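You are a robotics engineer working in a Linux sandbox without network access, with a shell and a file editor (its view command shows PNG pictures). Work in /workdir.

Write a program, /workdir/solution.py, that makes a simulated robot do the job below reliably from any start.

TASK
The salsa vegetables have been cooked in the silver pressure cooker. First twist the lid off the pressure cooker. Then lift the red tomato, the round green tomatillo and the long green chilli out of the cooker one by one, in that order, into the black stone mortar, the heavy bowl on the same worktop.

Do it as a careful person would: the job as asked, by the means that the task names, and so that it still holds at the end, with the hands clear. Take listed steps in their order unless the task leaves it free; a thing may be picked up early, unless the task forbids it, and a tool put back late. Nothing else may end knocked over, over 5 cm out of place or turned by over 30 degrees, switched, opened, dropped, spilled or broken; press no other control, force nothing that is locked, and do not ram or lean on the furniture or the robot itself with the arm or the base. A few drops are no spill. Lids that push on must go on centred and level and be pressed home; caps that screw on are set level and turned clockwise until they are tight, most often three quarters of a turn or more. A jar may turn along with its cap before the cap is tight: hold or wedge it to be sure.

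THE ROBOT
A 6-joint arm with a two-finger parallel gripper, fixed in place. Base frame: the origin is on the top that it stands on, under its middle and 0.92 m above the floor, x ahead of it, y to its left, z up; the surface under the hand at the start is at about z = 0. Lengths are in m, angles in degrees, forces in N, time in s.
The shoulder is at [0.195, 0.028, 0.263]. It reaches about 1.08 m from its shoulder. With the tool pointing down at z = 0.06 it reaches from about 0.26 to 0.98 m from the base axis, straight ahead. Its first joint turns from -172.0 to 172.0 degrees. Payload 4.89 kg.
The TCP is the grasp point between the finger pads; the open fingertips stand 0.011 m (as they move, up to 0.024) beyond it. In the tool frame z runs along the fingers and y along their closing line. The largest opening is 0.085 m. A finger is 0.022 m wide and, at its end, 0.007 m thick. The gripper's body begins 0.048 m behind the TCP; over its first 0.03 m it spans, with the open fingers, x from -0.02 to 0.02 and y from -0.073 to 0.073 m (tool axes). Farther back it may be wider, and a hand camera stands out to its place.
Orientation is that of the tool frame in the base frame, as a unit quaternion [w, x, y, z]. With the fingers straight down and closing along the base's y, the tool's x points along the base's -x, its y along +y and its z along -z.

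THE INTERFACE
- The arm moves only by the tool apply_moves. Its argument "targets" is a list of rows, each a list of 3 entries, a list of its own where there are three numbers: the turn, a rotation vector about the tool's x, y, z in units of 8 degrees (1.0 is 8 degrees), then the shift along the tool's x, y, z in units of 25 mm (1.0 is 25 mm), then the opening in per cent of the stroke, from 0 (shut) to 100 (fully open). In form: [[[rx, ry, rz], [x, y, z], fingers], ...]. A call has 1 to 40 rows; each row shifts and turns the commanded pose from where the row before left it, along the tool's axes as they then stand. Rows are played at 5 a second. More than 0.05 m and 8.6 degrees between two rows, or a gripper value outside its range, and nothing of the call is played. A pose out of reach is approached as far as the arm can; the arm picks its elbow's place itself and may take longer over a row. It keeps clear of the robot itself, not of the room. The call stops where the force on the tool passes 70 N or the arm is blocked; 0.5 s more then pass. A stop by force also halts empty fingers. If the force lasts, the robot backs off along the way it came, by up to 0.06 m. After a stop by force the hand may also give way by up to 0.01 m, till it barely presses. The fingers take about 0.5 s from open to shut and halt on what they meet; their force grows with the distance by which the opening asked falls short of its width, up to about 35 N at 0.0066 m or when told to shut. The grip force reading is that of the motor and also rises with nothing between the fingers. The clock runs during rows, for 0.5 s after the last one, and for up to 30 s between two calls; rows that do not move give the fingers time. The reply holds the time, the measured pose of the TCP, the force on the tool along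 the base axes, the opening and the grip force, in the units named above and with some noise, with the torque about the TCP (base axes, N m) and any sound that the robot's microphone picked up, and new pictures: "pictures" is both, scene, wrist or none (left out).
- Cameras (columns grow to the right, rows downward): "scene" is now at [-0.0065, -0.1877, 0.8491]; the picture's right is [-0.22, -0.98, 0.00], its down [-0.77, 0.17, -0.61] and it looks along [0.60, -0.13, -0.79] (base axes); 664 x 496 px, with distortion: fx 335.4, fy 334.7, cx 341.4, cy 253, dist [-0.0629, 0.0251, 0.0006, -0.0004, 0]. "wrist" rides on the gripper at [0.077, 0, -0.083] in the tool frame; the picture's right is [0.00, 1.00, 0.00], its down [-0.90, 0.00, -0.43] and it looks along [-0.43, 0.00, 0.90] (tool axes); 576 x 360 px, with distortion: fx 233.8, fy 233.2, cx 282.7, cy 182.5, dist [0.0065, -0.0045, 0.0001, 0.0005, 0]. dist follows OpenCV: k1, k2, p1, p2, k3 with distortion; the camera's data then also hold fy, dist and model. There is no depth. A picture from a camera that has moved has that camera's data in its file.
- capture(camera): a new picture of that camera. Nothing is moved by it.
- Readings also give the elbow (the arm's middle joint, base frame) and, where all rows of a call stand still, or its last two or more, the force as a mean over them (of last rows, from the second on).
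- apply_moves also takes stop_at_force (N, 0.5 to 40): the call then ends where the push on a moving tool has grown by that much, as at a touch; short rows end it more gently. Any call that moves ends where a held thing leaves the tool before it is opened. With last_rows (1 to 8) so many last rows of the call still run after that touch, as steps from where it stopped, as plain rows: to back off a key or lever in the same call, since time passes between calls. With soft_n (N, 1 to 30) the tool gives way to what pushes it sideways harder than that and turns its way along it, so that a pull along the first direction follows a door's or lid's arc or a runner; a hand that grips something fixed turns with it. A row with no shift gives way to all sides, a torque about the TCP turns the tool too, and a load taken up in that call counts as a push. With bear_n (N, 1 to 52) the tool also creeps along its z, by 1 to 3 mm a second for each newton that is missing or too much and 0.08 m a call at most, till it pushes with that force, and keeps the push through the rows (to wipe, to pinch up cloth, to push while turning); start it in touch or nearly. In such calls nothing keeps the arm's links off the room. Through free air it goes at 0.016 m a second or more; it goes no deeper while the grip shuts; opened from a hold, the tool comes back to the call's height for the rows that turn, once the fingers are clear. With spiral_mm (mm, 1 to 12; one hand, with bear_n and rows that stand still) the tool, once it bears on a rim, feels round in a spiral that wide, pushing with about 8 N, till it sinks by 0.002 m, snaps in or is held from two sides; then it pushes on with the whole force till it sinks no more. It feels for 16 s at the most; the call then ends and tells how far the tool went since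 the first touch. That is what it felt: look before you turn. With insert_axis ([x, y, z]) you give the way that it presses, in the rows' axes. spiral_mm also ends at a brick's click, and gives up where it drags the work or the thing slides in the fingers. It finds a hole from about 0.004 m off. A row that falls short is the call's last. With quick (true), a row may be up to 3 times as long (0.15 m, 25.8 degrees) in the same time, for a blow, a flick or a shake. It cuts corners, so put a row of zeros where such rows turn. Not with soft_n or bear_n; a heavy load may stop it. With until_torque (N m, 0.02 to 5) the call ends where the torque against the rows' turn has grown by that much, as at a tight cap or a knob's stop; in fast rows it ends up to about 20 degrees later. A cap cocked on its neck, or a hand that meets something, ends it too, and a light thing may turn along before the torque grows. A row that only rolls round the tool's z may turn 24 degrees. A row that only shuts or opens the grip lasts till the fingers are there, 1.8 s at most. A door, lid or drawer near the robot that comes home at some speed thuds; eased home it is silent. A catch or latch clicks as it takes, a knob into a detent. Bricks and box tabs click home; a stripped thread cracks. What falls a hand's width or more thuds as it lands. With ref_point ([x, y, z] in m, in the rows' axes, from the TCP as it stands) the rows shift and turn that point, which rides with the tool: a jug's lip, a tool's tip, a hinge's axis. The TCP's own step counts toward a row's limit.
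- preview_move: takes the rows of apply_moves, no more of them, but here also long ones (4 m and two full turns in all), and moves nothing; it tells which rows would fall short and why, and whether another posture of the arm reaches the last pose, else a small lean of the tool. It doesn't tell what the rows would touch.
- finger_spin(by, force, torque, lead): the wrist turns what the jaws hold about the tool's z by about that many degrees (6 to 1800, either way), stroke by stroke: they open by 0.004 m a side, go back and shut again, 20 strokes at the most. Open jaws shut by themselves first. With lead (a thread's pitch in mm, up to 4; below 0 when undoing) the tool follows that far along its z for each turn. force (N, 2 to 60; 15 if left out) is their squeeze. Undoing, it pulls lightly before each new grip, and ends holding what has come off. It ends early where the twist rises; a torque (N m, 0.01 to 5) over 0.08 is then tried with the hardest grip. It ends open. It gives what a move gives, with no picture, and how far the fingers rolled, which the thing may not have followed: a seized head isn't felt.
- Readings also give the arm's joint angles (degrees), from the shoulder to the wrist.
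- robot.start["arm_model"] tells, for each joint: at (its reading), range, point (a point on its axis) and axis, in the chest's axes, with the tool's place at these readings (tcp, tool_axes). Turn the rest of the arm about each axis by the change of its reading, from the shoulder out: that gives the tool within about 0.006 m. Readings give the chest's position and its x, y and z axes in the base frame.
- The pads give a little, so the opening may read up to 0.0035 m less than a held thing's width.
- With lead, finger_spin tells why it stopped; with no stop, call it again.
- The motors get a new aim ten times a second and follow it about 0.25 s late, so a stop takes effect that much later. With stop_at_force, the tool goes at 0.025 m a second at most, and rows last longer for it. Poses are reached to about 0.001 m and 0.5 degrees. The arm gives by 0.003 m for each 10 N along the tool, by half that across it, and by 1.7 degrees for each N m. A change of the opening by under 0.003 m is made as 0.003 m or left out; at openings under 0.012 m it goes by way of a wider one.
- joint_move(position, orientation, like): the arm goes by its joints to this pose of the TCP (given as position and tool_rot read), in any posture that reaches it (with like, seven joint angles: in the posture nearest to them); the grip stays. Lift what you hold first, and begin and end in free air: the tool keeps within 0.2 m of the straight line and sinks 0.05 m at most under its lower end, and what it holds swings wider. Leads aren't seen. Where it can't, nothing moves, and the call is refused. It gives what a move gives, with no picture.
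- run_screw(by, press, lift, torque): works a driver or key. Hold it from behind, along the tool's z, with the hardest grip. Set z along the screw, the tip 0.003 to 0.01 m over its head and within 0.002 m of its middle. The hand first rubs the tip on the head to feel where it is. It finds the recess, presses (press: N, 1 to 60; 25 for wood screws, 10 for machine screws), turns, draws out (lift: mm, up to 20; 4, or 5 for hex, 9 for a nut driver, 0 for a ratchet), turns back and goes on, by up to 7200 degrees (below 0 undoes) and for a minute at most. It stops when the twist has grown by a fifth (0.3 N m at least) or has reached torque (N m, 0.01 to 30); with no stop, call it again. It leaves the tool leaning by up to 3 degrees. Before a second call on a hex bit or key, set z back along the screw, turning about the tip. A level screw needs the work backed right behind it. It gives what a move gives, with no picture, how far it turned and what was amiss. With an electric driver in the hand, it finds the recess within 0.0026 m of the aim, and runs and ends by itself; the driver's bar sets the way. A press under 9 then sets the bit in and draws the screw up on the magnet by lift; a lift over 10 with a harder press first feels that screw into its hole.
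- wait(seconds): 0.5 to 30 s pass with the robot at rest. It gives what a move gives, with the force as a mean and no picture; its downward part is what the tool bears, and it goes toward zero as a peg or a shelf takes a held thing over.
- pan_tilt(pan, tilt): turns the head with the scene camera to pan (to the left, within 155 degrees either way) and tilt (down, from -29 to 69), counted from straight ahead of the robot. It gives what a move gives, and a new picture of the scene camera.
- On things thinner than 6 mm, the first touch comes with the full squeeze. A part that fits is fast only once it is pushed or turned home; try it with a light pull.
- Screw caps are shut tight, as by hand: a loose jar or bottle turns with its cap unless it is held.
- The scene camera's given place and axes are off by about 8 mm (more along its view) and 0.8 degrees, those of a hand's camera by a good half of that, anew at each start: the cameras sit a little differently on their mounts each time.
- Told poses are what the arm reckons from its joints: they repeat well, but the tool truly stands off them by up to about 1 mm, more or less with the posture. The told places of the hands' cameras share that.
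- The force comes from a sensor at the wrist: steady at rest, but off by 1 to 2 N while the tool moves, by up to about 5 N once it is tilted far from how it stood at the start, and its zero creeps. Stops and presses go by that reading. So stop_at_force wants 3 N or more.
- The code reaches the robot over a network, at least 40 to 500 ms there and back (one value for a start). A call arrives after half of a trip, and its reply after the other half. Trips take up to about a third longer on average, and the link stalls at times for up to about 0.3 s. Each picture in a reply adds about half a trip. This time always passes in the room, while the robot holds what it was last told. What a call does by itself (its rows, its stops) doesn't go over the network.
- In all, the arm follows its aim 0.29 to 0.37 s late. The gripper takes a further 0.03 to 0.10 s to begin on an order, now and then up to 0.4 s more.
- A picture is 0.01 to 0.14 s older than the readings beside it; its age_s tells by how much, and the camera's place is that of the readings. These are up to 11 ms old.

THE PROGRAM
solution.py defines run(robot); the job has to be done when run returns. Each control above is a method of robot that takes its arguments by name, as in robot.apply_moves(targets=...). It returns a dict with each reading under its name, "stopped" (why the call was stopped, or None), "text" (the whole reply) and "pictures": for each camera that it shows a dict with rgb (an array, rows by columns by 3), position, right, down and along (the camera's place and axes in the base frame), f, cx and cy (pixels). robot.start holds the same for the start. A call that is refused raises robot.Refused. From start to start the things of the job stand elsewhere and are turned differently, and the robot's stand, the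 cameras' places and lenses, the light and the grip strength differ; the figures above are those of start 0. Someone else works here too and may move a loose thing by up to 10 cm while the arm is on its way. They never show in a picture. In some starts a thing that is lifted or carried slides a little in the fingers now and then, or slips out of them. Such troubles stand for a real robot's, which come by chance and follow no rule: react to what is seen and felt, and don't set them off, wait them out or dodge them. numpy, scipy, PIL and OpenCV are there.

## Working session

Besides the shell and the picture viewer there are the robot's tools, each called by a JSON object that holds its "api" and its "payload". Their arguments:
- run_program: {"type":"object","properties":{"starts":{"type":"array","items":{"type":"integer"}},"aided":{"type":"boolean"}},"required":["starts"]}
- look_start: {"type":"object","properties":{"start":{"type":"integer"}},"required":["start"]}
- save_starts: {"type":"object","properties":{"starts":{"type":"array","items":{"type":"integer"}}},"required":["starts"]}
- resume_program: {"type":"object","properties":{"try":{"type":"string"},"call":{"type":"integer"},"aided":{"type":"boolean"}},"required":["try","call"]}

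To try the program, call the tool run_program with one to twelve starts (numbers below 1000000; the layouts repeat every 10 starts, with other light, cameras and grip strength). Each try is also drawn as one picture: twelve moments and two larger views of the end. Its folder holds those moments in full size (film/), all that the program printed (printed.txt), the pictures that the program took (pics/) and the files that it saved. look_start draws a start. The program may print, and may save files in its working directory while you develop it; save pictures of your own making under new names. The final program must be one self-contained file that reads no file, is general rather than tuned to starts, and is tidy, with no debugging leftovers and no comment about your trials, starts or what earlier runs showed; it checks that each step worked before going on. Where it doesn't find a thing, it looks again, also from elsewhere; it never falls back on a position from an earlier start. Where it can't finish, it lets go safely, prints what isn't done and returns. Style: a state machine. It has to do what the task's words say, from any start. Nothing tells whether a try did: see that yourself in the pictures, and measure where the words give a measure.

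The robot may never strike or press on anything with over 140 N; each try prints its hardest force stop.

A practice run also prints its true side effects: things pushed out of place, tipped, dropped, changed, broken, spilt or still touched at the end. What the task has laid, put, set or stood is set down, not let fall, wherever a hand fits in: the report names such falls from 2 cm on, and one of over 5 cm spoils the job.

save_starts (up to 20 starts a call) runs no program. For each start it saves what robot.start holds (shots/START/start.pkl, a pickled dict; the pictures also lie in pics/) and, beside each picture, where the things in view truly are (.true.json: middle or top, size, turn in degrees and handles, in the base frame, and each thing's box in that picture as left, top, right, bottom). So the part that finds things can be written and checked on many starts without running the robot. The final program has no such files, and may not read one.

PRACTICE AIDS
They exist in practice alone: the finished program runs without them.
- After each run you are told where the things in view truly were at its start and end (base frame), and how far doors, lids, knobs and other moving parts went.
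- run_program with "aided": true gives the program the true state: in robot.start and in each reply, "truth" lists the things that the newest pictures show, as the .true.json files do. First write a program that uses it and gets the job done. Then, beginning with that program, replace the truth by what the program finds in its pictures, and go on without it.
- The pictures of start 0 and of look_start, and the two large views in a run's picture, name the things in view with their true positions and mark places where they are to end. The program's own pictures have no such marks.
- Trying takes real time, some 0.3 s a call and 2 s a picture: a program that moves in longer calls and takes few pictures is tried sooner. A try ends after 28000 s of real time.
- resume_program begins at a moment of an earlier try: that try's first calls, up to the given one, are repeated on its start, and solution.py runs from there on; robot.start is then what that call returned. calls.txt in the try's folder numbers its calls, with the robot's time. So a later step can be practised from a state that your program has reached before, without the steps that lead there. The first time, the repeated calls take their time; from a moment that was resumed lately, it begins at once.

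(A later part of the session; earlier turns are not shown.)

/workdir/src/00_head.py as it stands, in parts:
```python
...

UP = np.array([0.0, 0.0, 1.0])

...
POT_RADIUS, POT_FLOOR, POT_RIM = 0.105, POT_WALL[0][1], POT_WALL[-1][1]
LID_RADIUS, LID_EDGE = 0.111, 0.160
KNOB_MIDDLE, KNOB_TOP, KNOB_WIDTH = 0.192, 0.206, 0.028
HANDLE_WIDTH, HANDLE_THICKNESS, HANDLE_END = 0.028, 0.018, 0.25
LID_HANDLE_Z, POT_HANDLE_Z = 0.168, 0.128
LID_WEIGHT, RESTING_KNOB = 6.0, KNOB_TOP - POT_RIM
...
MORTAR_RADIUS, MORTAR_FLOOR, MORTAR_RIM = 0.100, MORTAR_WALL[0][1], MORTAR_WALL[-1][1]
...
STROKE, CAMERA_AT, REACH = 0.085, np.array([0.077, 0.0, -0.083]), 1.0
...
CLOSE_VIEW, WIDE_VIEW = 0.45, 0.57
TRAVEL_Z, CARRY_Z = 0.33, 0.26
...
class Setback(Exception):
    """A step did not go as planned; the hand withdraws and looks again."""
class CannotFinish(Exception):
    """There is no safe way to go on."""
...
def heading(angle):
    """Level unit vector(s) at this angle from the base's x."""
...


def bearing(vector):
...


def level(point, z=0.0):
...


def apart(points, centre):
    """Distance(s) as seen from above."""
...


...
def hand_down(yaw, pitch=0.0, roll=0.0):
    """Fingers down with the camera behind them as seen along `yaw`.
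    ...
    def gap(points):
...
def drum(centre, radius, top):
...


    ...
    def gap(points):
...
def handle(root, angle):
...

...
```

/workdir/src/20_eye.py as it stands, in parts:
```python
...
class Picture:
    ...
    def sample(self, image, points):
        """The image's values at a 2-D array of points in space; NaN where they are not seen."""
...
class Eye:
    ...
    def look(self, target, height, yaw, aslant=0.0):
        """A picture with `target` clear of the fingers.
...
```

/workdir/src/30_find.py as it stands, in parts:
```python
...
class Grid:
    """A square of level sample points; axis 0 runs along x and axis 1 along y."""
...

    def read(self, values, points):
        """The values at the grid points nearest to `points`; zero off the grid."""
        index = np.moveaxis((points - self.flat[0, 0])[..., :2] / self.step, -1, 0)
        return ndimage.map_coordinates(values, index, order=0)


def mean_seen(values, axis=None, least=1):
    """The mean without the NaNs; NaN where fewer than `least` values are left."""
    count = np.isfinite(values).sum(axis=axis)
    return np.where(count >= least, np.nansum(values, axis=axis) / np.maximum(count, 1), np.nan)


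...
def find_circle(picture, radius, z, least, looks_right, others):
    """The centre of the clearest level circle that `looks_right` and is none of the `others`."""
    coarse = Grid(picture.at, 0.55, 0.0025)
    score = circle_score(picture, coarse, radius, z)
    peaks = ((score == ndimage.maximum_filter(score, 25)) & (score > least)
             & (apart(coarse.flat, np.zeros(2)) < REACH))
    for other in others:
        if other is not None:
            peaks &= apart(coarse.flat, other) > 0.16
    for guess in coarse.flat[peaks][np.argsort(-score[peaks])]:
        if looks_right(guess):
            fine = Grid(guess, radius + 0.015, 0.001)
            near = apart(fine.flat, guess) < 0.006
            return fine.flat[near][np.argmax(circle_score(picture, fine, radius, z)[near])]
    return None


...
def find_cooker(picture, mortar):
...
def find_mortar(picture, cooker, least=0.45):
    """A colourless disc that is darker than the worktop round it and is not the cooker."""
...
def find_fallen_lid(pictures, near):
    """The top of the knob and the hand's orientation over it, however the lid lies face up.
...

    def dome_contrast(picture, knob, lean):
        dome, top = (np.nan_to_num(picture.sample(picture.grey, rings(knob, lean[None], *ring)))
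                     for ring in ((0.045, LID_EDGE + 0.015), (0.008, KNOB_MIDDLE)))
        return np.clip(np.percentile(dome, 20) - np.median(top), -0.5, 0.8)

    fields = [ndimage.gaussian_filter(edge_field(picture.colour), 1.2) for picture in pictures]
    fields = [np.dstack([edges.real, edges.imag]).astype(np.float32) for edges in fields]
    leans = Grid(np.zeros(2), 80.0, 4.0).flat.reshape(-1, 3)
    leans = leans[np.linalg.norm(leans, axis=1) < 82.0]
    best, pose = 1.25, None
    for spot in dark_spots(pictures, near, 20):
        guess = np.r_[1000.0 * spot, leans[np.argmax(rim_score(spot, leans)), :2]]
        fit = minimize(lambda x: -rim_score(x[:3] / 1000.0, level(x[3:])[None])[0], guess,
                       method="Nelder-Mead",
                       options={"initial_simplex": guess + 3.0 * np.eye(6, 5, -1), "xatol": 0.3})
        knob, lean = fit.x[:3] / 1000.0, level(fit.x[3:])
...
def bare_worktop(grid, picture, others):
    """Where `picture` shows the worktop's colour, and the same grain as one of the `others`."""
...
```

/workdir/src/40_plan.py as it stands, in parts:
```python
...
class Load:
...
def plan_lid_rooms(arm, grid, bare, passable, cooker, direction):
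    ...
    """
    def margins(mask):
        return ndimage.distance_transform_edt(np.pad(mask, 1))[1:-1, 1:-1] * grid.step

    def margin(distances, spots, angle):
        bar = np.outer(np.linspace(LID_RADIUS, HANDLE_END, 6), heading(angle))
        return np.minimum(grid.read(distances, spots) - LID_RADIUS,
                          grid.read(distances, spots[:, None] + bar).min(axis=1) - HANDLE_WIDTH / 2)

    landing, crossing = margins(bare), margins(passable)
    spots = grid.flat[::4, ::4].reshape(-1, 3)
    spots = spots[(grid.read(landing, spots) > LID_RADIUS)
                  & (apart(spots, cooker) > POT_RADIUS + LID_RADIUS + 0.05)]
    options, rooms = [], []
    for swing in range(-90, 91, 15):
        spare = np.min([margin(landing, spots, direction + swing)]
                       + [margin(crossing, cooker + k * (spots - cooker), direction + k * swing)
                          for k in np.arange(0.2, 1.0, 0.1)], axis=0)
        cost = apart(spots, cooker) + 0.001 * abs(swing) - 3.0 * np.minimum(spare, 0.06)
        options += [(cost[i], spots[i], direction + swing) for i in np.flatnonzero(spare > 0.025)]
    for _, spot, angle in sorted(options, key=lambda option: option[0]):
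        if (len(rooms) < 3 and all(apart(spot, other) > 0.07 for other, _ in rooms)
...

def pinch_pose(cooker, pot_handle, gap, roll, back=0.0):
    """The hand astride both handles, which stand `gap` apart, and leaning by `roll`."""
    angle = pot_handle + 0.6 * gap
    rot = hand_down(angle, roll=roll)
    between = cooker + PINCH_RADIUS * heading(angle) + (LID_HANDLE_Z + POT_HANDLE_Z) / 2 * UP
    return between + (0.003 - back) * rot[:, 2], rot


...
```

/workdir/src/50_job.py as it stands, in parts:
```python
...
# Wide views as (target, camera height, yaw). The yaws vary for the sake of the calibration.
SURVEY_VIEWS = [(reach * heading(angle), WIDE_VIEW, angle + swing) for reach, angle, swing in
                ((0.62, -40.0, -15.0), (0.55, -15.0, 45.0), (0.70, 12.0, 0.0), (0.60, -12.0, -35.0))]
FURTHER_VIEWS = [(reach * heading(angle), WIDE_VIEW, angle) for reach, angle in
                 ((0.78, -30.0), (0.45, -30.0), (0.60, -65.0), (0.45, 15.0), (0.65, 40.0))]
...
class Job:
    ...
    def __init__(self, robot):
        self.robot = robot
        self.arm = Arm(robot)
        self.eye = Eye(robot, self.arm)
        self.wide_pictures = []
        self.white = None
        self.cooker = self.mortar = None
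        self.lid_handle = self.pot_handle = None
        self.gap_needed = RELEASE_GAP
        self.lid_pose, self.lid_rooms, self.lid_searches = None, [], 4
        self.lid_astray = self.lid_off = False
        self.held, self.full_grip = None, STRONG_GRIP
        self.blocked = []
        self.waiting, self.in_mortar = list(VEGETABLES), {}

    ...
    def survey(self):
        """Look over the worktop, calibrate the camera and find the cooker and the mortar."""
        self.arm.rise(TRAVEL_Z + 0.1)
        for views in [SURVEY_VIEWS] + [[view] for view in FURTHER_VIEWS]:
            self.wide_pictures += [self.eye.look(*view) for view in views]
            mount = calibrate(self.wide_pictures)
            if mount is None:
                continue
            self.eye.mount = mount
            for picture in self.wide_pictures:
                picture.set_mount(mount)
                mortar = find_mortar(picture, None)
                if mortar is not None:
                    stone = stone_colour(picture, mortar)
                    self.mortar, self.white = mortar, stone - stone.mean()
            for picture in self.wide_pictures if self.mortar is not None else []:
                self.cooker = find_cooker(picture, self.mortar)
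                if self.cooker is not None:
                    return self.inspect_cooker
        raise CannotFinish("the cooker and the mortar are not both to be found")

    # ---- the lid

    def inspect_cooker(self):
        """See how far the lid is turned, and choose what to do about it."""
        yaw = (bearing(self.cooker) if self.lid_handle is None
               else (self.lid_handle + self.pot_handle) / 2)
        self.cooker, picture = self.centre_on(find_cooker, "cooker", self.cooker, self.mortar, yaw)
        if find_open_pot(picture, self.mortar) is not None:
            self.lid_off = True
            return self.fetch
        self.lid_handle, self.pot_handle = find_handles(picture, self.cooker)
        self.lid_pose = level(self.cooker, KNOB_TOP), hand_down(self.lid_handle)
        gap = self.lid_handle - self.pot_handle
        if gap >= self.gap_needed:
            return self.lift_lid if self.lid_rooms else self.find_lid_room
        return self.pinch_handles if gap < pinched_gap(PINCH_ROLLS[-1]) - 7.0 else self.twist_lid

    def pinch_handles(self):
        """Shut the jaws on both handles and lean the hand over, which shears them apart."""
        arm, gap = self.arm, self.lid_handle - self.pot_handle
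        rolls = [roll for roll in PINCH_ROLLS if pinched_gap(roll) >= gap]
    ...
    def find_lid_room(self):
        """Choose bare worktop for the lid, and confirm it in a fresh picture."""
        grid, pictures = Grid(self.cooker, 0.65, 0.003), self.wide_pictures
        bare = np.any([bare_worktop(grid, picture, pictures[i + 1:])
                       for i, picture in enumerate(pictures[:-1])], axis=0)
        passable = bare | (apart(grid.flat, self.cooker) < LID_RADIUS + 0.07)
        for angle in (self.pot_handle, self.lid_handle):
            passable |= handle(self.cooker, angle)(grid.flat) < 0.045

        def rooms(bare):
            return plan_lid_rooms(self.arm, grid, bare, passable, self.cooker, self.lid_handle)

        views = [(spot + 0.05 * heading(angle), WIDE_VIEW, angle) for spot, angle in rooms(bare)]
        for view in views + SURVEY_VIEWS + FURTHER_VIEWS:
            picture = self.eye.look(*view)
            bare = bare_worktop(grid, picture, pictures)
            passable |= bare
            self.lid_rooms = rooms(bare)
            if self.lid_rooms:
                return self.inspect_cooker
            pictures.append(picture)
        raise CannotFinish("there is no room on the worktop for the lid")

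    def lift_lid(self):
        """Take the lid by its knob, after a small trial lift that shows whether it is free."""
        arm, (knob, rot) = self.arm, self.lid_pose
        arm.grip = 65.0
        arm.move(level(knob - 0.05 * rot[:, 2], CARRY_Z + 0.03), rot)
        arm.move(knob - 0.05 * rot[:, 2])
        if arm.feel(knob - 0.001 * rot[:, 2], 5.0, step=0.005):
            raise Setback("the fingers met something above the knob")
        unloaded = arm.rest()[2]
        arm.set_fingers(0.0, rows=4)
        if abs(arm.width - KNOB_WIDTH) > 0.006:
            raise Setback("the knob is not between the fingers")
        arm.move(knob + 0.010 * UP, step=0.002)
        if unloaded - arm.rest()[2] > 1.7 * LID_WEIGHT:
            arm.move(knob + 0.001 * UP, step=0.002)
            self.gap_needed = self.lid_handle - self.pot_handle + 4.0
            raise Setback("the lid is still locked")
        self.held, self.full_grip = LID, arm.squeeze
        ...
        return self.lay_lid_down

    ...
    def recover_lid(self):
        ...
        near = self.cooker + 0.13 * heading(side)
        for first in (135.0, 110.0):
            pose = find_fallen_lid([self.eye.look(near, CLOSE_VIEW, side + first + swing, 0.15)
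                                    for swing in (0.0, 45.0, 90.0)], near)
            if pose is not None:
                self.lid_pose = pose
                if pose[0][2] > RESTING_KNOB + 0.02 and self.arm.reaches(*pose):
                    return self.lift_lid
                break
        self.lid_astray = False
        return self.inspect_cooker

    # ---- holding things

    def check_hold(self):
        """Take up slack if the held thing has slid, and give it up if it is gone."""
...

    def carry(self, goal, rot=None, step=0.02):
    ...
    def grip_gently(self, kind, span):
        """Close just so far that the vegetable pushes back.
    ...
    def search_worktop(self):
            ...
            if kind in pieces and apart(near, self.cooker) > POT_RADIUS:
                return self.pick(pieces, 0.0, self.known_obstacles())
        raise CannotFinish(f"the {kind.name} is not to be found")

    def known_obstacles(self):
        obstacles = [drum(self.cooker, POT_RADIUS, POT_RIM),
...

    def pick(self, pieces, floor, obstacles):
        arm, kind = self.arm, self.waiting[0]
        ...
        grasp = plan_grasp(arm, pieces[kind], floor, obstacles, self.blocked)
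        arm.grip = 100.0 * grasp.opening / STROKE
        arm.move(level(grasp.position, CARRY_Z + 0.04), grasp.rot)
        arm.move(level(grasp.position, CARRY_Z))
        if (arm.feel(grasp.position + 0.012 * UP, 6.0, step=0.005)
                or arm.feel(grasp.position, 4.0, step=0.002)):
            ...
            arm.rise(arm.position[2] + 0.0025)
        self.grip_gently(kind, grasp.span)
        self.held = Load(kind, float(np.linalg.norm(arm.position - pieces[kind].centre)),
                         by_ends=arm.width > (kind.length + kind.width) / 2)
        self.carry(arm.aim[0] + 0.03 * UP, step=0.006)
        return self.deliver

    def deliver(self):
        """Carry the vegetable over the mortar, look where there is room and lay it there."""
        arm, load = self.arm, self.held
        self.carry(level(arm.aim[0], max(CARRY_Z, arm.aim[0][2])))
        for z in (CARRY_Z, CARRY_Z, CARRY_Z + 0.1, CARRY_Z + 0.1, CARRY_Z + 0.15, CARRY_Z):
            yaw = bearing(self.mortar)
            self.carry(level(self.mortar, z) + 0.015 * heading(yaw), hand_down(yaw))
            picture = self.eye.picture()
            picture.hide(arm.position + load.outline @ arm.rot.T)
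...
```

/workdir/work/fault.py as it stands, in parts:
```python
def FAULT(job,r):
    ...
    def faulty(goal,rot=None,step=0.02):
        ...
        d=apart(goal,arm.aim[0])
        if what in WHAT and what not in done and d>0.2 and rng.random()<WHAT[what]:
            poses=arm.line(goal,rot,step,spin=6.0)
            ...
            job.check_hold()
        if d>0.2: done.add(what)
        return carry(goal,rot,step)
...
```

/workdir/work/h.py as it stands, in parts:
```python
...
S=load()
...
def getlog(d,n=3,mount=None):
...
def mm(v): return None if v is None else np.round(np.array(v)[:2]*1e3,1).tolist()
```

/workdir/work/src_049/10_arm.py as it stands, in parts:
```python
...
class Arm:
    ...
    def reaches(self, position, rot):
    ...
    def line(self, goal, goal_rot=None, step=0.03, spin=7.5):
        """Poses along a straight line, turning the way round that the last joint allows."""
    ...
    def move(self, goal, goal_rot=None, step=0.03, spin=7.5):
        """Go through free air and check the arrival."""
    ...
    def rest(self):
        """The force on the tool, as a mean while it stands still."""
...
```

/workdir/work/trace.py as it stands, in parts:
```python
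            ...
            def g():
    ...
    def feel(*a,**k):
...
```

View /workdir/work/g1.png

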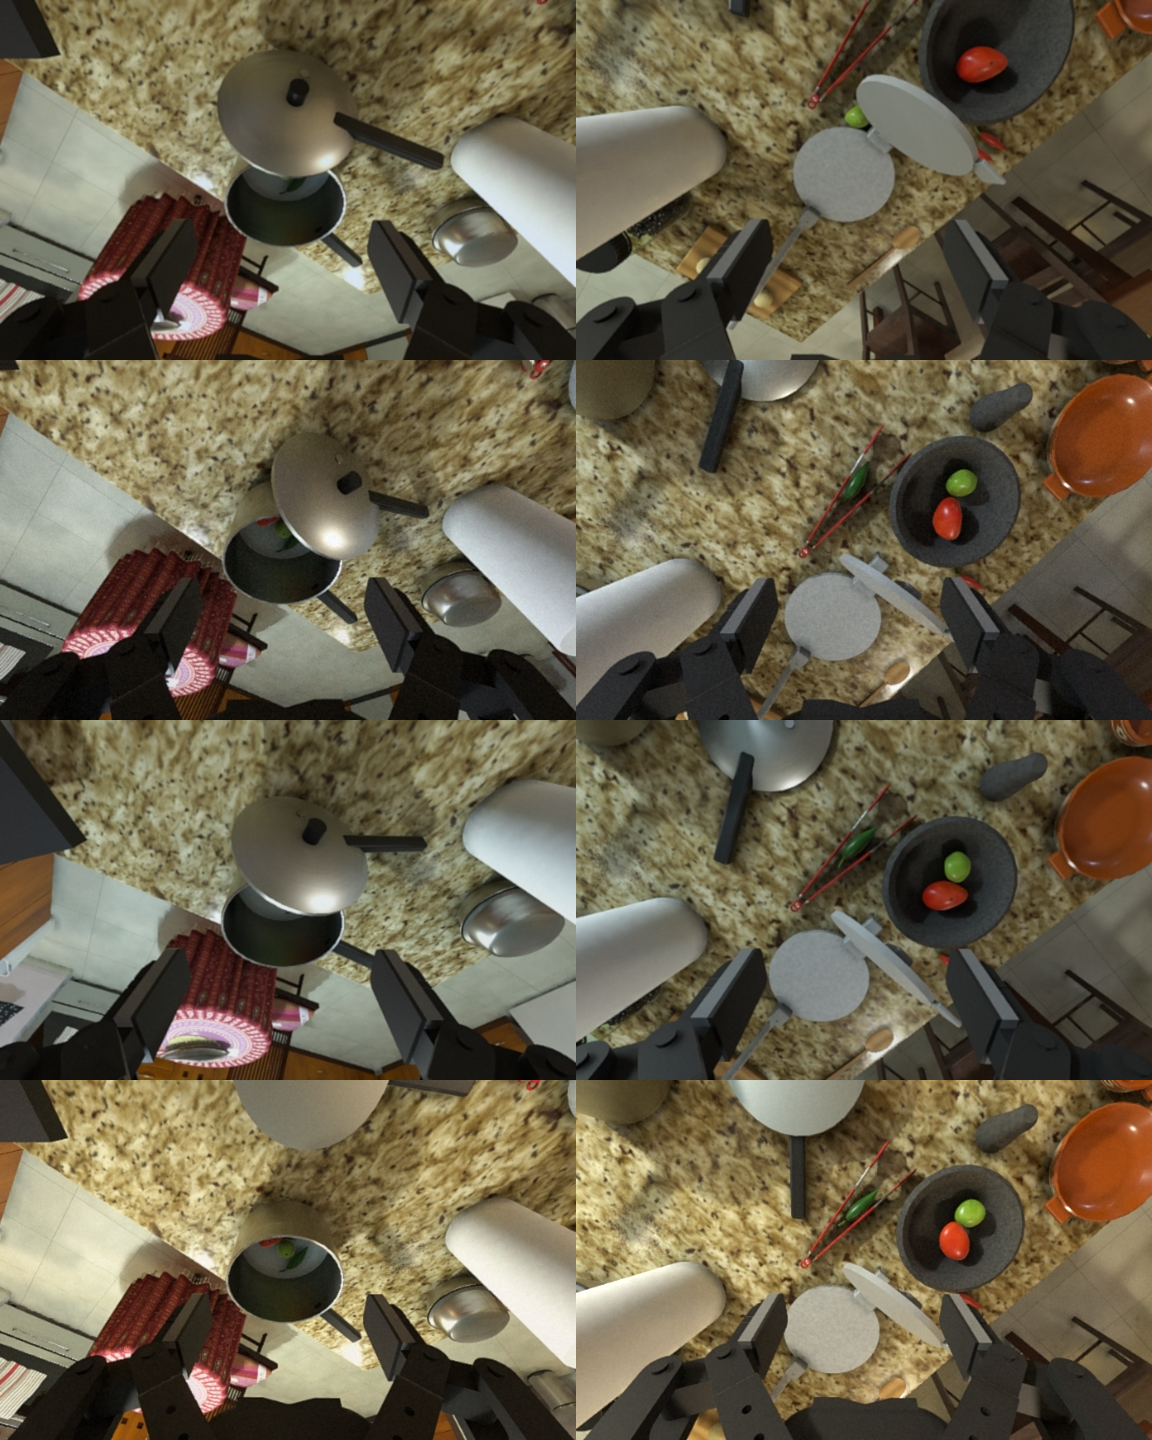

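```bash
cd /workdir; python - <<'E'
def sub(f,a,b):
    s=open(f).read(); assert s.count(a)==1,(f,a,s.count(a)); open(f,'w').write(s.replace(a,b))
def cut(f,a,b,new):
    s=open(f).read(); i=s.index(a); j=s.index(b,i); open(f,'w').write(s[:i]+new+s[j:])
F,P,J='src/30_find.py','src/40_plan.py','src/50_job.py'
cut(F,'    def read(self, values, points):','def mean_seen','''    def margin(self, mask):
        """A function that tells how far inside the `mask` points lie, below zero outside it."""
        mask = np.pad(mask, 1)
        cells = ndimage.distance_transform_edt(mask) - ndimage.distance_transform_edt(~mask)

        def read(points):
            index = np.moveaxis((points - self.flat[0, 0])[..., :2] / self.step + 1.0, -1, 0)
            return ndimage.map_coordinates(cells, index, order=0, mode="nearest") * self.step
        return read


''')
cut(P,'    def margins(mask):','    options, rooms = [], []','''    def margin(inside, spots, angle):
        bar = spots[:, None] + np.outer(np.linspace(LID_RADIUS, HANDLE_END, 6), heading(angle))
        return np.minimum(inside(spots) - LID_RADIUS, inside(bar).min(axis=1) - HANDLE_WIDTH / 2)

    landing, crossing = grid.margin(bare), grid.margin(passable)
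    spots = grid.flat[::4, ::4].reshape(-1, 3)
    spots = spots[(landing(spots) > LID_RADIUS)
                  & (apart(spots, cooker) > POT_RADIUS + LID_RADIUS + 0.05)]
''')
sub(P,'def pinch_pose(','''def plan_route(grid, bare, start, goal):
    """The two corners of a short way that keeps a load over bare worktop, in case it falls."""
    def cost(first, last):
        points = np.linspace(*np.broadcast_arrays(first, last), 24)
        risk = np.clip(1.0 - inside(points) / 0.07, 0.0, 1.0) + (apart(points, np.zeros(2)) < 0.36)
        return np.linalg.norm(last - first, axis=-1) * (0.25 + risk.mean(axis=0))

    inside = grid.margin(bare)
    spots = grid.flat[::10, ::10].reshape(-1, 3)
    spots = spots[(inside(spots) > 0.03) & (apart(spots, np.zeros(2)) < 0.85)]
    if len(spots) == 0:
        return []
    total = cost(start, spots)[:, None] + cost(spots[:, None], spots) + cost(spots, goal)
    return list(spots[list(np.unravel_index(np.argmin(total), total.shape))])


def pinch_pose(''')
sub(J,'''        self.white = None
''','''        self.white = self.grid = self.bare = None
''')
sub(J,'''                if self.cooker is not None:
                    return self.inspect_cooker
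        raise CannotFinish("the cooker and the mortar are not both to be found")
''','''                if self.cooker is not None:
                    return self.map_worktop
        raise CannotFinish("the cooker and the mortar are not both to be found")

    def map_worktop(self):
        self.grid, pictures = Grid((self.cooker + self.mortar) / 2, 0.65, 0.003), self.wide_pictures
        self.bare = np.any([bare_worktop(self.grid, picture, pictures[i + 1:])
                            for i, picture in enumerate(pictures[:-1])], axis=0)
        return self.inspect_cooker

    def known_obstacles(self):
        obstacles = [drum(self.cooker, POT_RADIUS, POT_RIM),
                     drum(self.mortar, MORTAR_RADIUS, MORTAR_RIM)]
        if self.pot_handle is not None:
            obstacles.append(handle(level(self.cooker, POT_HANDLE_Z), self.pot_handle))
        return obstacles + self.lid_obstacles()

    def lid_obstacles(self):
        if self.lid_pose is None:
            return []
        knob, rot = self.lid_pose
        return [drum(knob, LID_RADIUS, LID_EDGE - POT_RIM), drum(knob, LID_RADIUS / 2, knob[2]),
                handle(knob + (LID_HANDLE_Z - KNOB_TOP) * UP, bearing(-rot[:, 0]))]
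''')
s=open(J).read(); i=s.rindex('    def known_obstacles'); j=s.index('    def pick(',i); open(J,'w').write(s[:i]+s[j:])
cut(J,'        grid, pictures = Grid(self.cooker, 0.65','        for angle in (self.pot_h','''        grid, bare, pictures = self.grid, self.bare, self.wide_pictures
        passable = bare | (apart(grid.flat, self.cooker) < LID_RADIUS + 0.07)
''')
sub(J,'''        if arm.feel(knob - 0.001 * rot[:, 2], 5.0, step=0.005):
            raise Setback("the fingers met something above the knob")
        unloaded = arm.rest()[2]
''','''        self.reach_for("knob", knob - 0.001 * rot[:, 2])
        unloaded, seat = arm.rest()[2], arm.aim[0]
''')
sub(J,'arm.move(knob + 0.010 * UP, step=0.002)','arm.move(seat + 0.009 * UP, step=0.002)')
sub(J,'arm.move(knob + 0.001 * UP, step=0.002)','arm.move(seat, step=0.002)')
cut(J,'        for first in (135.0, 110.0):','    # ---- holding things','''        for first in (135.0, 110.0):
            pictures = [self.eye.look(near, CLOSE_VIEW, side + first + swing, aslant=0.15)
                        for swing in (0.0, 45.0, 90.0)]
            self.lid_pose = find_fallen_lid(pictures, near)
            if self.lid_pose is not None:
                if self.lid_pose[0][2] > RESTING_KNOB + 0.02 and self.arm.reaches(*self.lid_pose):
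                    return self.lift_lid
                break
        self.lid_astray = False
        return self.inspect_cooker

''')
sub(J,'''    def check_hold(self):''','''    def reach_for(self, name, goal):
        """Bring the open fingers round a thing; a touch just short of it is what it lies on."""
        arm = self.arm
        back = (arm.aim[0] - goal) / np.linalg.norm(arm.aim[0] - goal)
        if arm.feel(goal + 0.012 * back, 6.0, step=0.005) or arm.feel(goal, 4.0, step=0.002):
            if (arm.position - goal) @ back > 0.006:
                self.blocked.append(arm.aim)
                raise Setback(f"the hand met something on its way to the {name}")
            arm.move(arm.position + 0.0025 * back)

    def check_hold(self):''')
cut(J,'        if (arm.feel(grasp.position + 0.012','        self.grip_gently(kind','''        self.reach_for(kind.name, grasp.position)
''')
sub(J,'''                return self.pick(pieces, 0.0, self.known_obstacles())
''','''                inside = self.grid.margin(self.bare)
                clutter = [lambda points: 0.004 + 0.1 * np.maximum(inside(points), -0.07)]
                return self.pick(pieces, 0.0, self.known_obstacles() + clutter)
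''')
sub(J,'''        self.carry(arm.aim[0] + 0.03 * UP, step=0.006)
        return self.deliver

    def deliver(self):
        """Carry the vegetable over the mortar, look where there is room and lay it there."""
        arm, load = self.arm, self.held
        self.carry(level(arm.aim[0], max(CARRY_Z, arm.aim[0][2])))
''','''        self.carry(arm.aim[0] + 0.03 * UP, step=0.006)
        self.carry(level(arm.aim[0], CARRY_Z))
        for corner in route:
            self.carry(level(corner, CARRY_Z), hand_down(bearing(corner)), step=0.025)
        return self.deliver

    def deliver(self):
        """Bring the vegetable over the mortar, look where there is room and lay it there."""
        arm, load = self.arm, self.held
        self.carry(level(arm.aim[0], max(CARRY_Z, arm.aim[0][2])))
''')
sub(J,'''        arm.grip = 100.0 * grasp.opening / STROKE
''','''        bare = np.all([self.bare] + [gap(self.grid.flat) > 0.02 for gap in self.lid_obstacles()], 0)
        route = plan_route(self.grid, bare, level(grasp.position), self.mortar)
        arm.grip = 100.0 * grasp.opening / STROKE
''')
E
cat > work/t23.py <<'E'
from h import *
ims=[]
for d in sys.argv[1:]:
    log,m=getlog(d,mount=pickle.load(open(d+'/mount.pkl','rb')))
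    pics=[l['pic'] for l in log if l['tag']=='survey']
    mortar=[x for x in (S.find_mortar(p,None) for p in pics) if x is not None][-1]
    cooker=[x for x in (S.find_cooker(p,mortar) for p in pics) if x is not None][0]
    t=time.time()
    grid=S.Grid((cooker+mortar)/2,0.65,0.003)
    bare=np.any([S.bare_worktop(grid,p,pics[i+1:]) for i,p in enumerate(pics[:-1])],axis=0); t1=time.time()-t
    room=eval([l for l in open(d+'/trace.txt') if 'room [' in l][0].split('room')[1])[0]
    knob=np.array(room[0])+0.056*S.UP
    obs=[S.drum(knob,0.111,0.01),S.handle(knob-0.038*S.UP,room[1])]
    b2=np.all([bare]+[g(grid.flat)>0.02 for g in obs],0); t=time.time()
    start=cooker+np.array([-0.044,0.044,0])
    route=S.plan_route(grid,b2,start,mortar); pts=[start]+route+[mortar]
    print(d,'%.1f %.1f'%(t1,time.time()-t),[mm(r) for r in route],'len %.2f'%sum(np.linalg.norm(a-b) for a,b in zip(pts,pts[1:])))
    im=np.zeros(bare.shape+(3,),np.float32)
    for p in pics:
        v=p.sample(p.rgb.astype(np.float32),grid.flat); ok=np.isfinite(v[...,0])&(im.sum(2)==0); im[ok]=v[ok]
    im[~b2]=im[~b2]*0.5+[0,0,110]; im=im.astype(np.uint8).copy()
    px=[tuple(int(v) for v in ((p-grid.flat[0,0])/grid.step)[1::-1]) for p in pts]
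    for a,b in zip(px,px[1:]): cv2.line(im,a,b,(255,0,0),2)
    ims.append(im[::-1,::-1])
cv2.imwrite('/workdir/work/g1.png',np.vstack([np.hstack(ims[i:i+3]) for i in range(0,len(ims),3)])[:,:,::-1])
E
python work/t23.py runs/049_start2[0-6]
```

```text
runs/049_start20 0.2 0.1 [[314.7, -179.9], [524.7, 90.1]] len 0.86
runs/049_start22 0.2 0.1 [[535.9, -371.9], [775.9, -311.9]] len 0.72
runs/049_start23 0.2 0.1 [[647.3, -299.8], [767.3, -179.8]] len 0.70
runs/049_start24 0.2 0.1 [[711.0, -148.0], [711.0, -58.0]] len 0.65
runs/049_start25 0.2 0.1 [[761.1, -211.3], [821.1, -31.3]] len 0.76
runs/049_start26 0.2 0.1 [[524.5, -294.6], [644.5, -144.6]] len 0.65
```

View /workdir/work/g1.png

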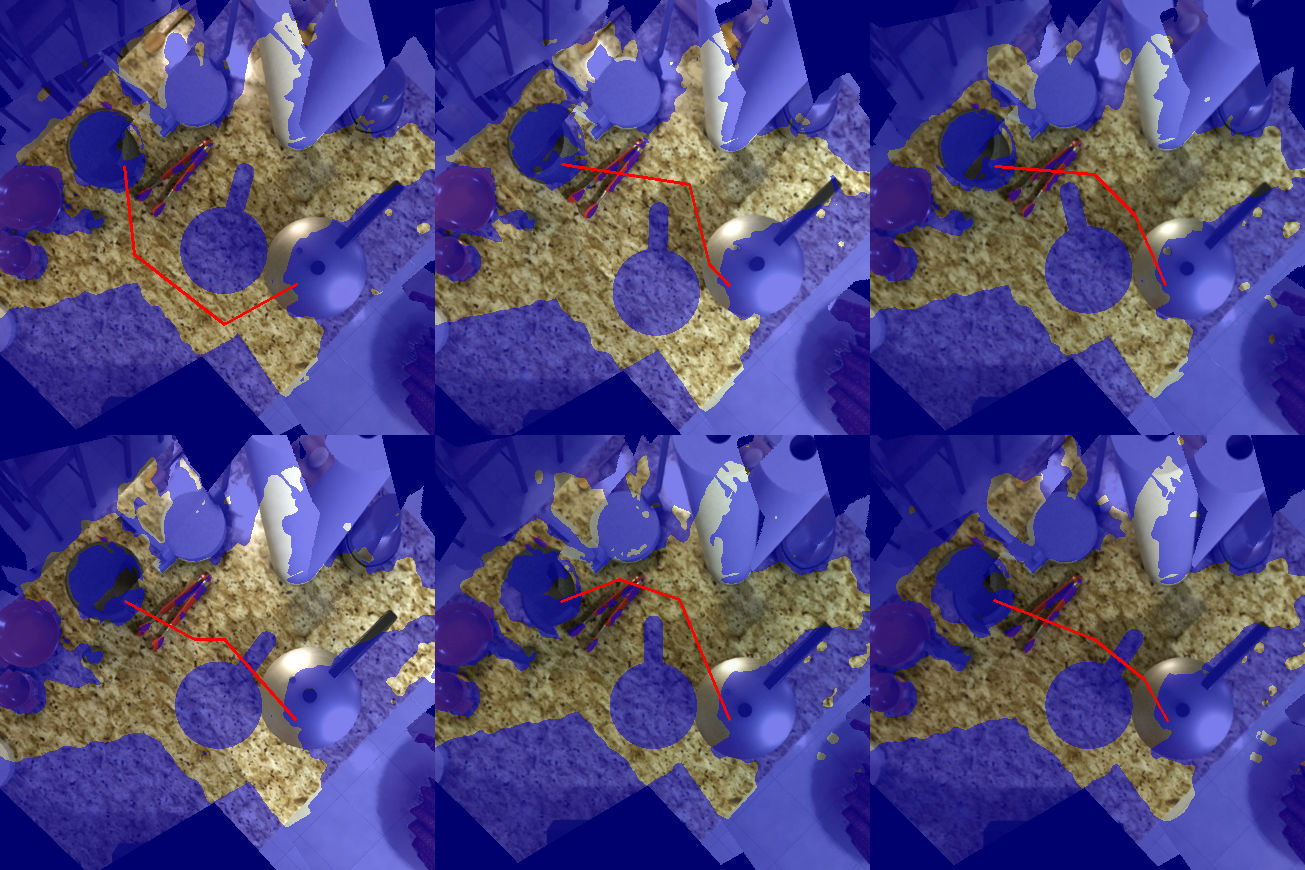

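```bash
cd /workdir; python - <<'E'
def sub(f,a,b):
    s=open(f).read(); assert s.count(a)==1,(f,a,s.count(a)); open(f,'w').write(s.replace(a,b))
def cut(f,a,b,new):
    s=open(f).read(); i=s.index(a); j=s.index(b,i); open(f,'w').write(s[:i]+new+s[j:])
F,P,J='src/30_find.py','src/40_plan.py','src/50_job.py'
cut(P,'def plan_route','def pinch_pose','''def plan_route(grid, bare, start, goal):
    """Two corners that keep a load over bare worktop in case it falls, and this side of `goal`."""
    def cost(first, last):
        points = np.linspace(*np.broadcast_arrays(first, last), 24)
        risk = np.clip(1.0 - inside(points) / 0.06, 0.0, 1.0) + (apart(points, BASE) < 0.32)
        return np.linalg.norm(last - first, axis=-1) * (0.1 + risk.mean(axis=0))

    inside = grid.margin(bare)
    spots = grid.flat[::10, ::10].reshape(-1, 3)
    spots = spots[(inside(spots) > 0.03) & (apart(spots, BASE) < apart(goal, BASE) - 0.2)]
    if len(spots) == 0:
        return []
    total = cost(start, spots)[:, None] + cost(spots[:, None], spots) + cost(spots, goal)
    return spots[list(np.unravel_index(np.argmin(total), total.shape))]


''')
sub('src/00_head.py','UP = np.array([0.0, 0.0, 1.0])','BASE, UP = np.zeros(3), np.array([0.0, 0.0, 1.0])')
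sub(F,'apart(coarse.flat, np.zeros(2))','apart(coarse.flat, BASE)')
sub(F,'Grid(np.zeros(2), 80.0','Grid(np.zeros(3), 80.0')
cut(J,'SURVEY_VIEWS = ','FURTHER_VIEWS = ','''SURVEY_VIEWS = [(reach * heading(angle), WIDE_VIEW, angle + swing) for reach, angle, swing in
                ((0.62, -40, -15), (0.48, -15, 45), (0.70, 12, 0), (0.50, -8, -35))]
''')
E
sed -i 's/pts=\[start\]+route/pts=[start]+list(route)/' work/t23.py
./mk.sh; (cat work/fault.py; echo "SEED=1; WHAT={'lid':1,'tomato':0.6,'tomatillo':0.6,'chilli':0.6}") | sed 's/if d>0.2: done.add(what)/if d>0.2 and what=="lid": done.add(what)/; s/and d>0.2 and/and d>0.12 and/' >> solution.py; awk 'length>100' src/*.py
```

```text
        if DEBUG: DEBUG.append(tuple(np.round([score,-fit.fun,bar,dome,len(DEBUG)-1,*np.round(fit.x)],2).tolist()))
```

{"api": "run_program", "payload": {"starts": [2,3,4,6,8,11], "aided": true}}

```text
start 2: the program ran to its end; ended at 489 s after 229 calls; force stops 0; side effects: tomatillo was dropped, not set down; plum tomato was dropped, not set down; picture: runs/055_start2/film.png
truly, at the start (base frame, m): pressure cooker middle [0.569, -0.527, 0.075], turned 45.0 degrees; lava stone mortar middle [0.838, 0.073, 0.05], turned -43.0 degrees; pressure cooker lid middle [0.565, -0.523, 0.178], turned 45.0 degrees
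truly, at the end (base frame, m): pressure cooker middle [0.568, -0.529, 0.075], turned 44.0 degrees; plum tomato middle [0.865, 0.072, 0.067], turned 177.0 degrees; lava stone mortar middle [0.838, 0.073, 0.05], turned -43.0 degrees; tomatillo middle [0.817, 0.101, 0.065], turned -61.0 degrees; jalapeno chilli middle [0.804, 0.051, 0.057], turned 110.0 degrees; tortilla press lid middle [0.921, -0.026, 0.143], turned to 112.0 degrees (shut 0.0, open 112.0); serrano chilli middle [0.977, 0.155, 0.008], turned 61.0 degrees; stone pestle middle [0.665, 0.17, 0.052], turned 45.0 degrees; serrano chilli middle [1.0, 0.131, 0.008], turned 53.0 degrees; tongs middle [0.777, -0.091, 0.015], turned 135.0 degrees; tortilla press middle [1.014, -0.123, 0.025], turned 45.0 degrees
truly, parts that move: tortilla press lid turns from 0 (shut) to 112 (open) degrees: 112 at the start, 112 to 112 on the way, 112 at the end
FAULT lid [ 0.487 -0.365  0.251]
Setback in 'lay_lid_down': the load slipped out of the fingers.
FAULT tomato [ 0.413 -0.421  0.26 ]
Setback in 'fetch': the load slipped out of the fingers.
FAULT tomatillo [0.636 0.101 0.26 ]
Setback in 'deliver': the load slipped out of the fingers.
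Done: the lid is off and the tomato, tomatillo and chilli are in the mortar.

start 3: the program ran to its end; ended at 485 s after 205 calls; force stops 0; side effects: plum tomato was dropped, not set down; jalapeno chilli was dropped, not set down; pressure cooker/cap was dropped, not set down; tomatillo was dropped, not set down; picture: runs/055_start3/film.png
truly, at the start (base frame, m): pressure cooker middle [0.534, -0.491, 0.075], turned 45.0 degrees; lava stone mortar middle [0.795, 0.118, 0.05], turned 139.0 degrees; pressure cooker lid middle [0.53, -0.488, 0.178], turned 45.0 degrees
truly, at the end (base frame, m): pressure cooker middle [0.533, -0.503, 0.075], turned 39.0 degrees; plum tomato middle [0.821, 0.117, 0.067], turned -162.0 degrees; lava stone mortar middle [0.795, 0.118, 0.05], turned 139.0 degrees; tomatillo middle [0.77, 0.147, 0.065], turned -2.0 degrees; jalapeno chilli middle [0.764, 0.094, 0.055], turned 158.0 degrees; tortilla press lid middle [0.885, 0.009, 0.143], turned to 112.0 degrees (shut 0.0, open 112.0); serrano chilli middle [0.941, 0.191, 0.008], turned 61.0 degrees; serrano chilli middle [0.964, 0.167, 0.008], turned 53.0 degrees; stone pestle middle [0.629, 0.205, 0.052], turned 45.0 degrees; tongs middle [0.742, -0.056, 0.015], turned 135.0 degrees; tortilla press middle [0.979, -0.088, 0.025], turned 45.0 degrees
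truly, parts that move: tortilla press lid turns from 0 (shut) to 112 (open) degrees: 112 at the start, 112 to 112 on the way, 112 at the end
FAULT lid [ 0.49  -0.226  0.252]
Setback in 'lay_lid_down': the load slipped out of the fingers.
FAULT tomato [ 0.374 -0.355  0.26 ]
Setback in 'fetch': the load slipped out of the fingers.
FAULT tomatillo [ 0.399 -0.381  0.26 ]
Setback in 'fetch': the load slipped out of the fingers.
FAULT chilli [ 0.491 -0.466  0.26 ]
Setback in 'fetch': the load slipped out of the fingers.
Done: the lid is off and the tomato, tomatillo and chilli are in the mortar.

start 4: the program crashed; ended at 132 s after 63 calls; force stops 0; side effects: none; picture: runs/055_start4/film.png
truly, at the start (base frame, m): pressure cooker middle [0.569, -0.456, 0.075], turned 45.0 degrees; lava stone mortar middle [0.828, 0.152, 0.05], turned 47.0 degrees; pressure cooker lid middle [0.565, -0.452, 0.178], turned 45.0 degrees
truly, at the end (base frame, m): pressure cooker middle [0.567, -0.455, 0.075], turned 42.0 degrees; plum tomato middle [0.487, -0.365, 0.029], turned 42.0 degrees; lava stone mortar middle [0.828, 0.152, 0.05], turned 47.0 degrees; tomatillo middle [0.521, -0.403, 0.026], turned 42.0 degrees; jalapeno chilli middle [0.548, -0.434, 0.019], turned 42.0 degrees; pressure cooker lid middle [0.663, -0.117, 0.021], turned -115.0 degrees
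truly, parts that move: tortilla press lid turns from 0 (shut) to 112 (open) degrees: 112 at the start, 112 to 112 on the way, 112 at the end
FAULT lid [ 0.532 -0.284  0.251]
Setback in 'lay_lid_down': the load slipped out of the fingers.
Traceback (most recent call last):
  File "solution.py", line 1419, in run
    try: job.run()
         ~~~~~~~^^
  File "solution.py", line 968, in run
    state = state()
  File "solution.py", line 1397, in g
    if n=='recover_lid': T('   lid',job.lid_pose[0].round(3),np.round(lean_and_yaw(job.lid_pose[1])[0]),round(lean_and_yaw(job.lid_pose[1])[1]),out.__name__)
                                    ~~~~~~~~~~~~^^^
TypeError: 'NoneType' object is not subscriptable

start 6: the program ran to its end; ended at 627 s after 281 calls; force stops 0; side effects: jalapeno chilli was dropped, not set down; tomatillo was dropped, not set down; plum tomato was dropped, not set down; picture: runs/055_start6/film.png
truly, at the start (base frame, m): pressure cooker middle [0.498, -0.456, 0.075], turned 45.0 degrees; lava stone mortar middle [0.761, 0.158, 0.05], turned -137.0 degrees; pressure cooker lid middle [0.495, -0.452, 0.178], turned 45.0 degrees
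truly, at the end (base frame, m): pressure cooker middle [0.496, -0.456, 0.075], turned 42.0 degrees; plum tomato middle [0.783, 0.162, 0.067], turned 13.0 degrees; lava stone mortar middle [0.761, 0.158, 0.05], turned -137.0 degrees; tomatillo middle [0.724, 0.185, 0.066], turned 66.0 degrees; jalapeno chilli middle [0.741, 0.131, 0.056], turned -18.0 degrees; tortilla press lid middle [0.85, 0.044, 0.143], turned to 112.0 degrees (shut 0.0, open 112.0); serrano chilli middle [0.906, 0.226, 0.008], turned 61.0 degrees; serrano chilli middle [0.929, 0.202, 0.008], turned 53.0 degrees; stone pestle middle [0.594, 0.24, 0.052], turned 45.0 degrees; tongs middle [0.707, -0.02, 0.015], turned 135.0 degrees; tortilla press middle [0.943, -0.052, 0.025], turned 45.0 degrees
truly, parts that move: tortilla press lid turns from 0 (shut) to 112 (open) degrees: 112 at the start, 112 to 112 on the way, 112 at the end
FAULT lid [ 0.451 -0.282  0.251]
Setback in 'lay_lid_down': the load slipped out of the fingers.
FAULT tomato [ 0.374 -0.314  0.26 ]
Setback in 'fetch': the load slipped out of the fingers.
FAULT tomatillo [ 0.343 -0.276  0.26 ]
Setback in 'fetch': the load slipped out of the fingers.
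FAULT chilli [ 0.355 -0.293  0.26 ]
Setback in 'fetch': the load slipped out of the fingers.
Done: the lid is off and the tomato, tomatillo and chilli are in the mortar.

start 8: the program ran to its end; ended at 717 s after 255 calls; force stops 0; side effects: none; picture: runs/055_start8/film.png
truly, at the start (base frame, m): pressure cooker middle [0.569, -0.527, 0.075], turned 45.0 degrees; lava stone mortar middle [0.806, 0.127, 0.05], turned 45.0 degrees; stone pestle middle [0.665, 0.17, 0.052], turned 45.0 degrees
truly, at the end (base frame, m): pressure cooker middle [0.566, -0.53, 0.075], turned 46.0 degrees; plum tomato middle [0.471, -0.532, 0.029], turned -36.0 degrees; tomatillo middle [0.545, -0.484, 0.026], turned 34.0 degrees; jalapeno chilli middle [0.568, -0.532, 0.019], turned 32.0 degrees
truly, parts that move: tortilla press lid turns from 0 (shut) to 112 (open) degrees: 112 at the start, 112 to 112 on the way, 112 at the end
FAULT lid [ 0.551 -0.383  0.251]
Setback in 'lay_lid_down': the load slipped out of the fingers.
FAULT tomato [ 0.455 -0.4    0.26 ]
Setback in 'fetch': the load slipped out of the fingers.
Setback in 'fetch': the hand met something on its way to the tomato.
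Setback in 'fetch': the hand met something on its way to the tomato.
Setback in 'fetch': the hand met something on its way to the tomato.
Setback in 'fetch': the hand met something on its way to the tomato.
Setback in 'fetch': the hand met something on its way to the tomato.
Setback in 'fetch': the hand met something on its way to the tomato.
Setback in 'fetch': the hand met something on its way to the tomato.
Setback in 'fetch': the hand met something on its way to the tomato.
Setback in 'fetch': the hand met something on its way to the tomato.
Setback in 'fetch': the hand met something on its way to the tomato.
Setback in 'fetch': the hand met something on its way to the tomato.
Setback in 'fetch': the hand met something on its way to the tomato.
Setback in 'fetch': the hand met something on its way to the tomato.
Stopped, because the step 'withdraw' keeps failing. Not done: put the tomato into the mortar, put the tomatillo into the mortar, put the chilli into the mortar.

start 11: the program ran to its end; ended at 580 s after 243 calls; force stops 0; side effects: pressure cooker/cap was dropped, not set down; jalapeno chilli was dropped, not set down; tomatillo was dropped, not set down; plum tomato was dropped, not set down; picture: runs/055_start11/film.png
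truly, at the start (base frame, m): pressure cooker middle [0.569, -0.527, 0.075], turned 45.0 degrees; lava stone mortar middle [0.808, 0.083, 0.05], turned 46.0 degrees; stone pestle middle [0.665, 0.17, 0.052], turned 45.0 degrees; tortilla press lid middle [0.921, -0.026, 0.143], turned to 112.0 degrees (shut 0.0, open 112.0); tongs middle [0.777, -0.091, 0.015], turned 135.0 degrees
truly, at the end (base frame, m): pressure cooker middle [0.567, -0.531, 0.075], turned 44.0 degrees; plum tomato middle [0.836, 0.082, 0.067], turned 180.0 degrees; lava stone mortar middle [0.808, 0.083, 0.05], turned 46.0 degrees; tomatillo middle [0.788, 0.115, 0.065], turned 20.0 degrees; jalapeno chilli middle [0.777, 0.063, 0.054], turned 157.0 degrees; tortilla press lid middle [0.921, -0.026, 0.143], turned to 112.0 degrees (shut 0.0, open 112.0); stone pestle middle [0.665, 0.17, 0.052], turned 45.0 degrees; serrano chilli middle [0.977, 0.155, 0.008], turned 61.0 degrees; serrano chilli middle [1.0, 0.131, 0.008], turned 53.0 degrees; tongs middle [0.777, -0.091, 0.015], turned 135.0 degrees; tortilla press middle [1.014, -0.123, 0.025], turned 45.0 degrees
truly, parts that move: tortilla press lid turns from 0 (shut) to 112 (open) degrees: 112 at the start, 112 to 112 on the way, 112 at the end; flour cupboard drawer slides from 0 (shut) to 390 (open) mm: 0 at the start, 0 to 0 on the way, 0 at the end
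FAULT lid [ 0.552 -0.267  0.251]
Setback in 'lay_lid_down': the load slipped out of the fingers.
FAULT tomato [ 0.442 -0.391  0.26 ]
Setback in 'fetch': the load slipped out of the fingers.
FAULT tomatillo [ 0.384 -0.312  0.26 ]
Setback in 'fetch': the load slipped out of the fingers.
FAULT chilli [ 0.323 -0.263  0.26 ]
Setback in 'fetch': the load slipped out of the fingers.
Done: the lid is off and the tomato, tomatillo and chilli are in the mortar.
```

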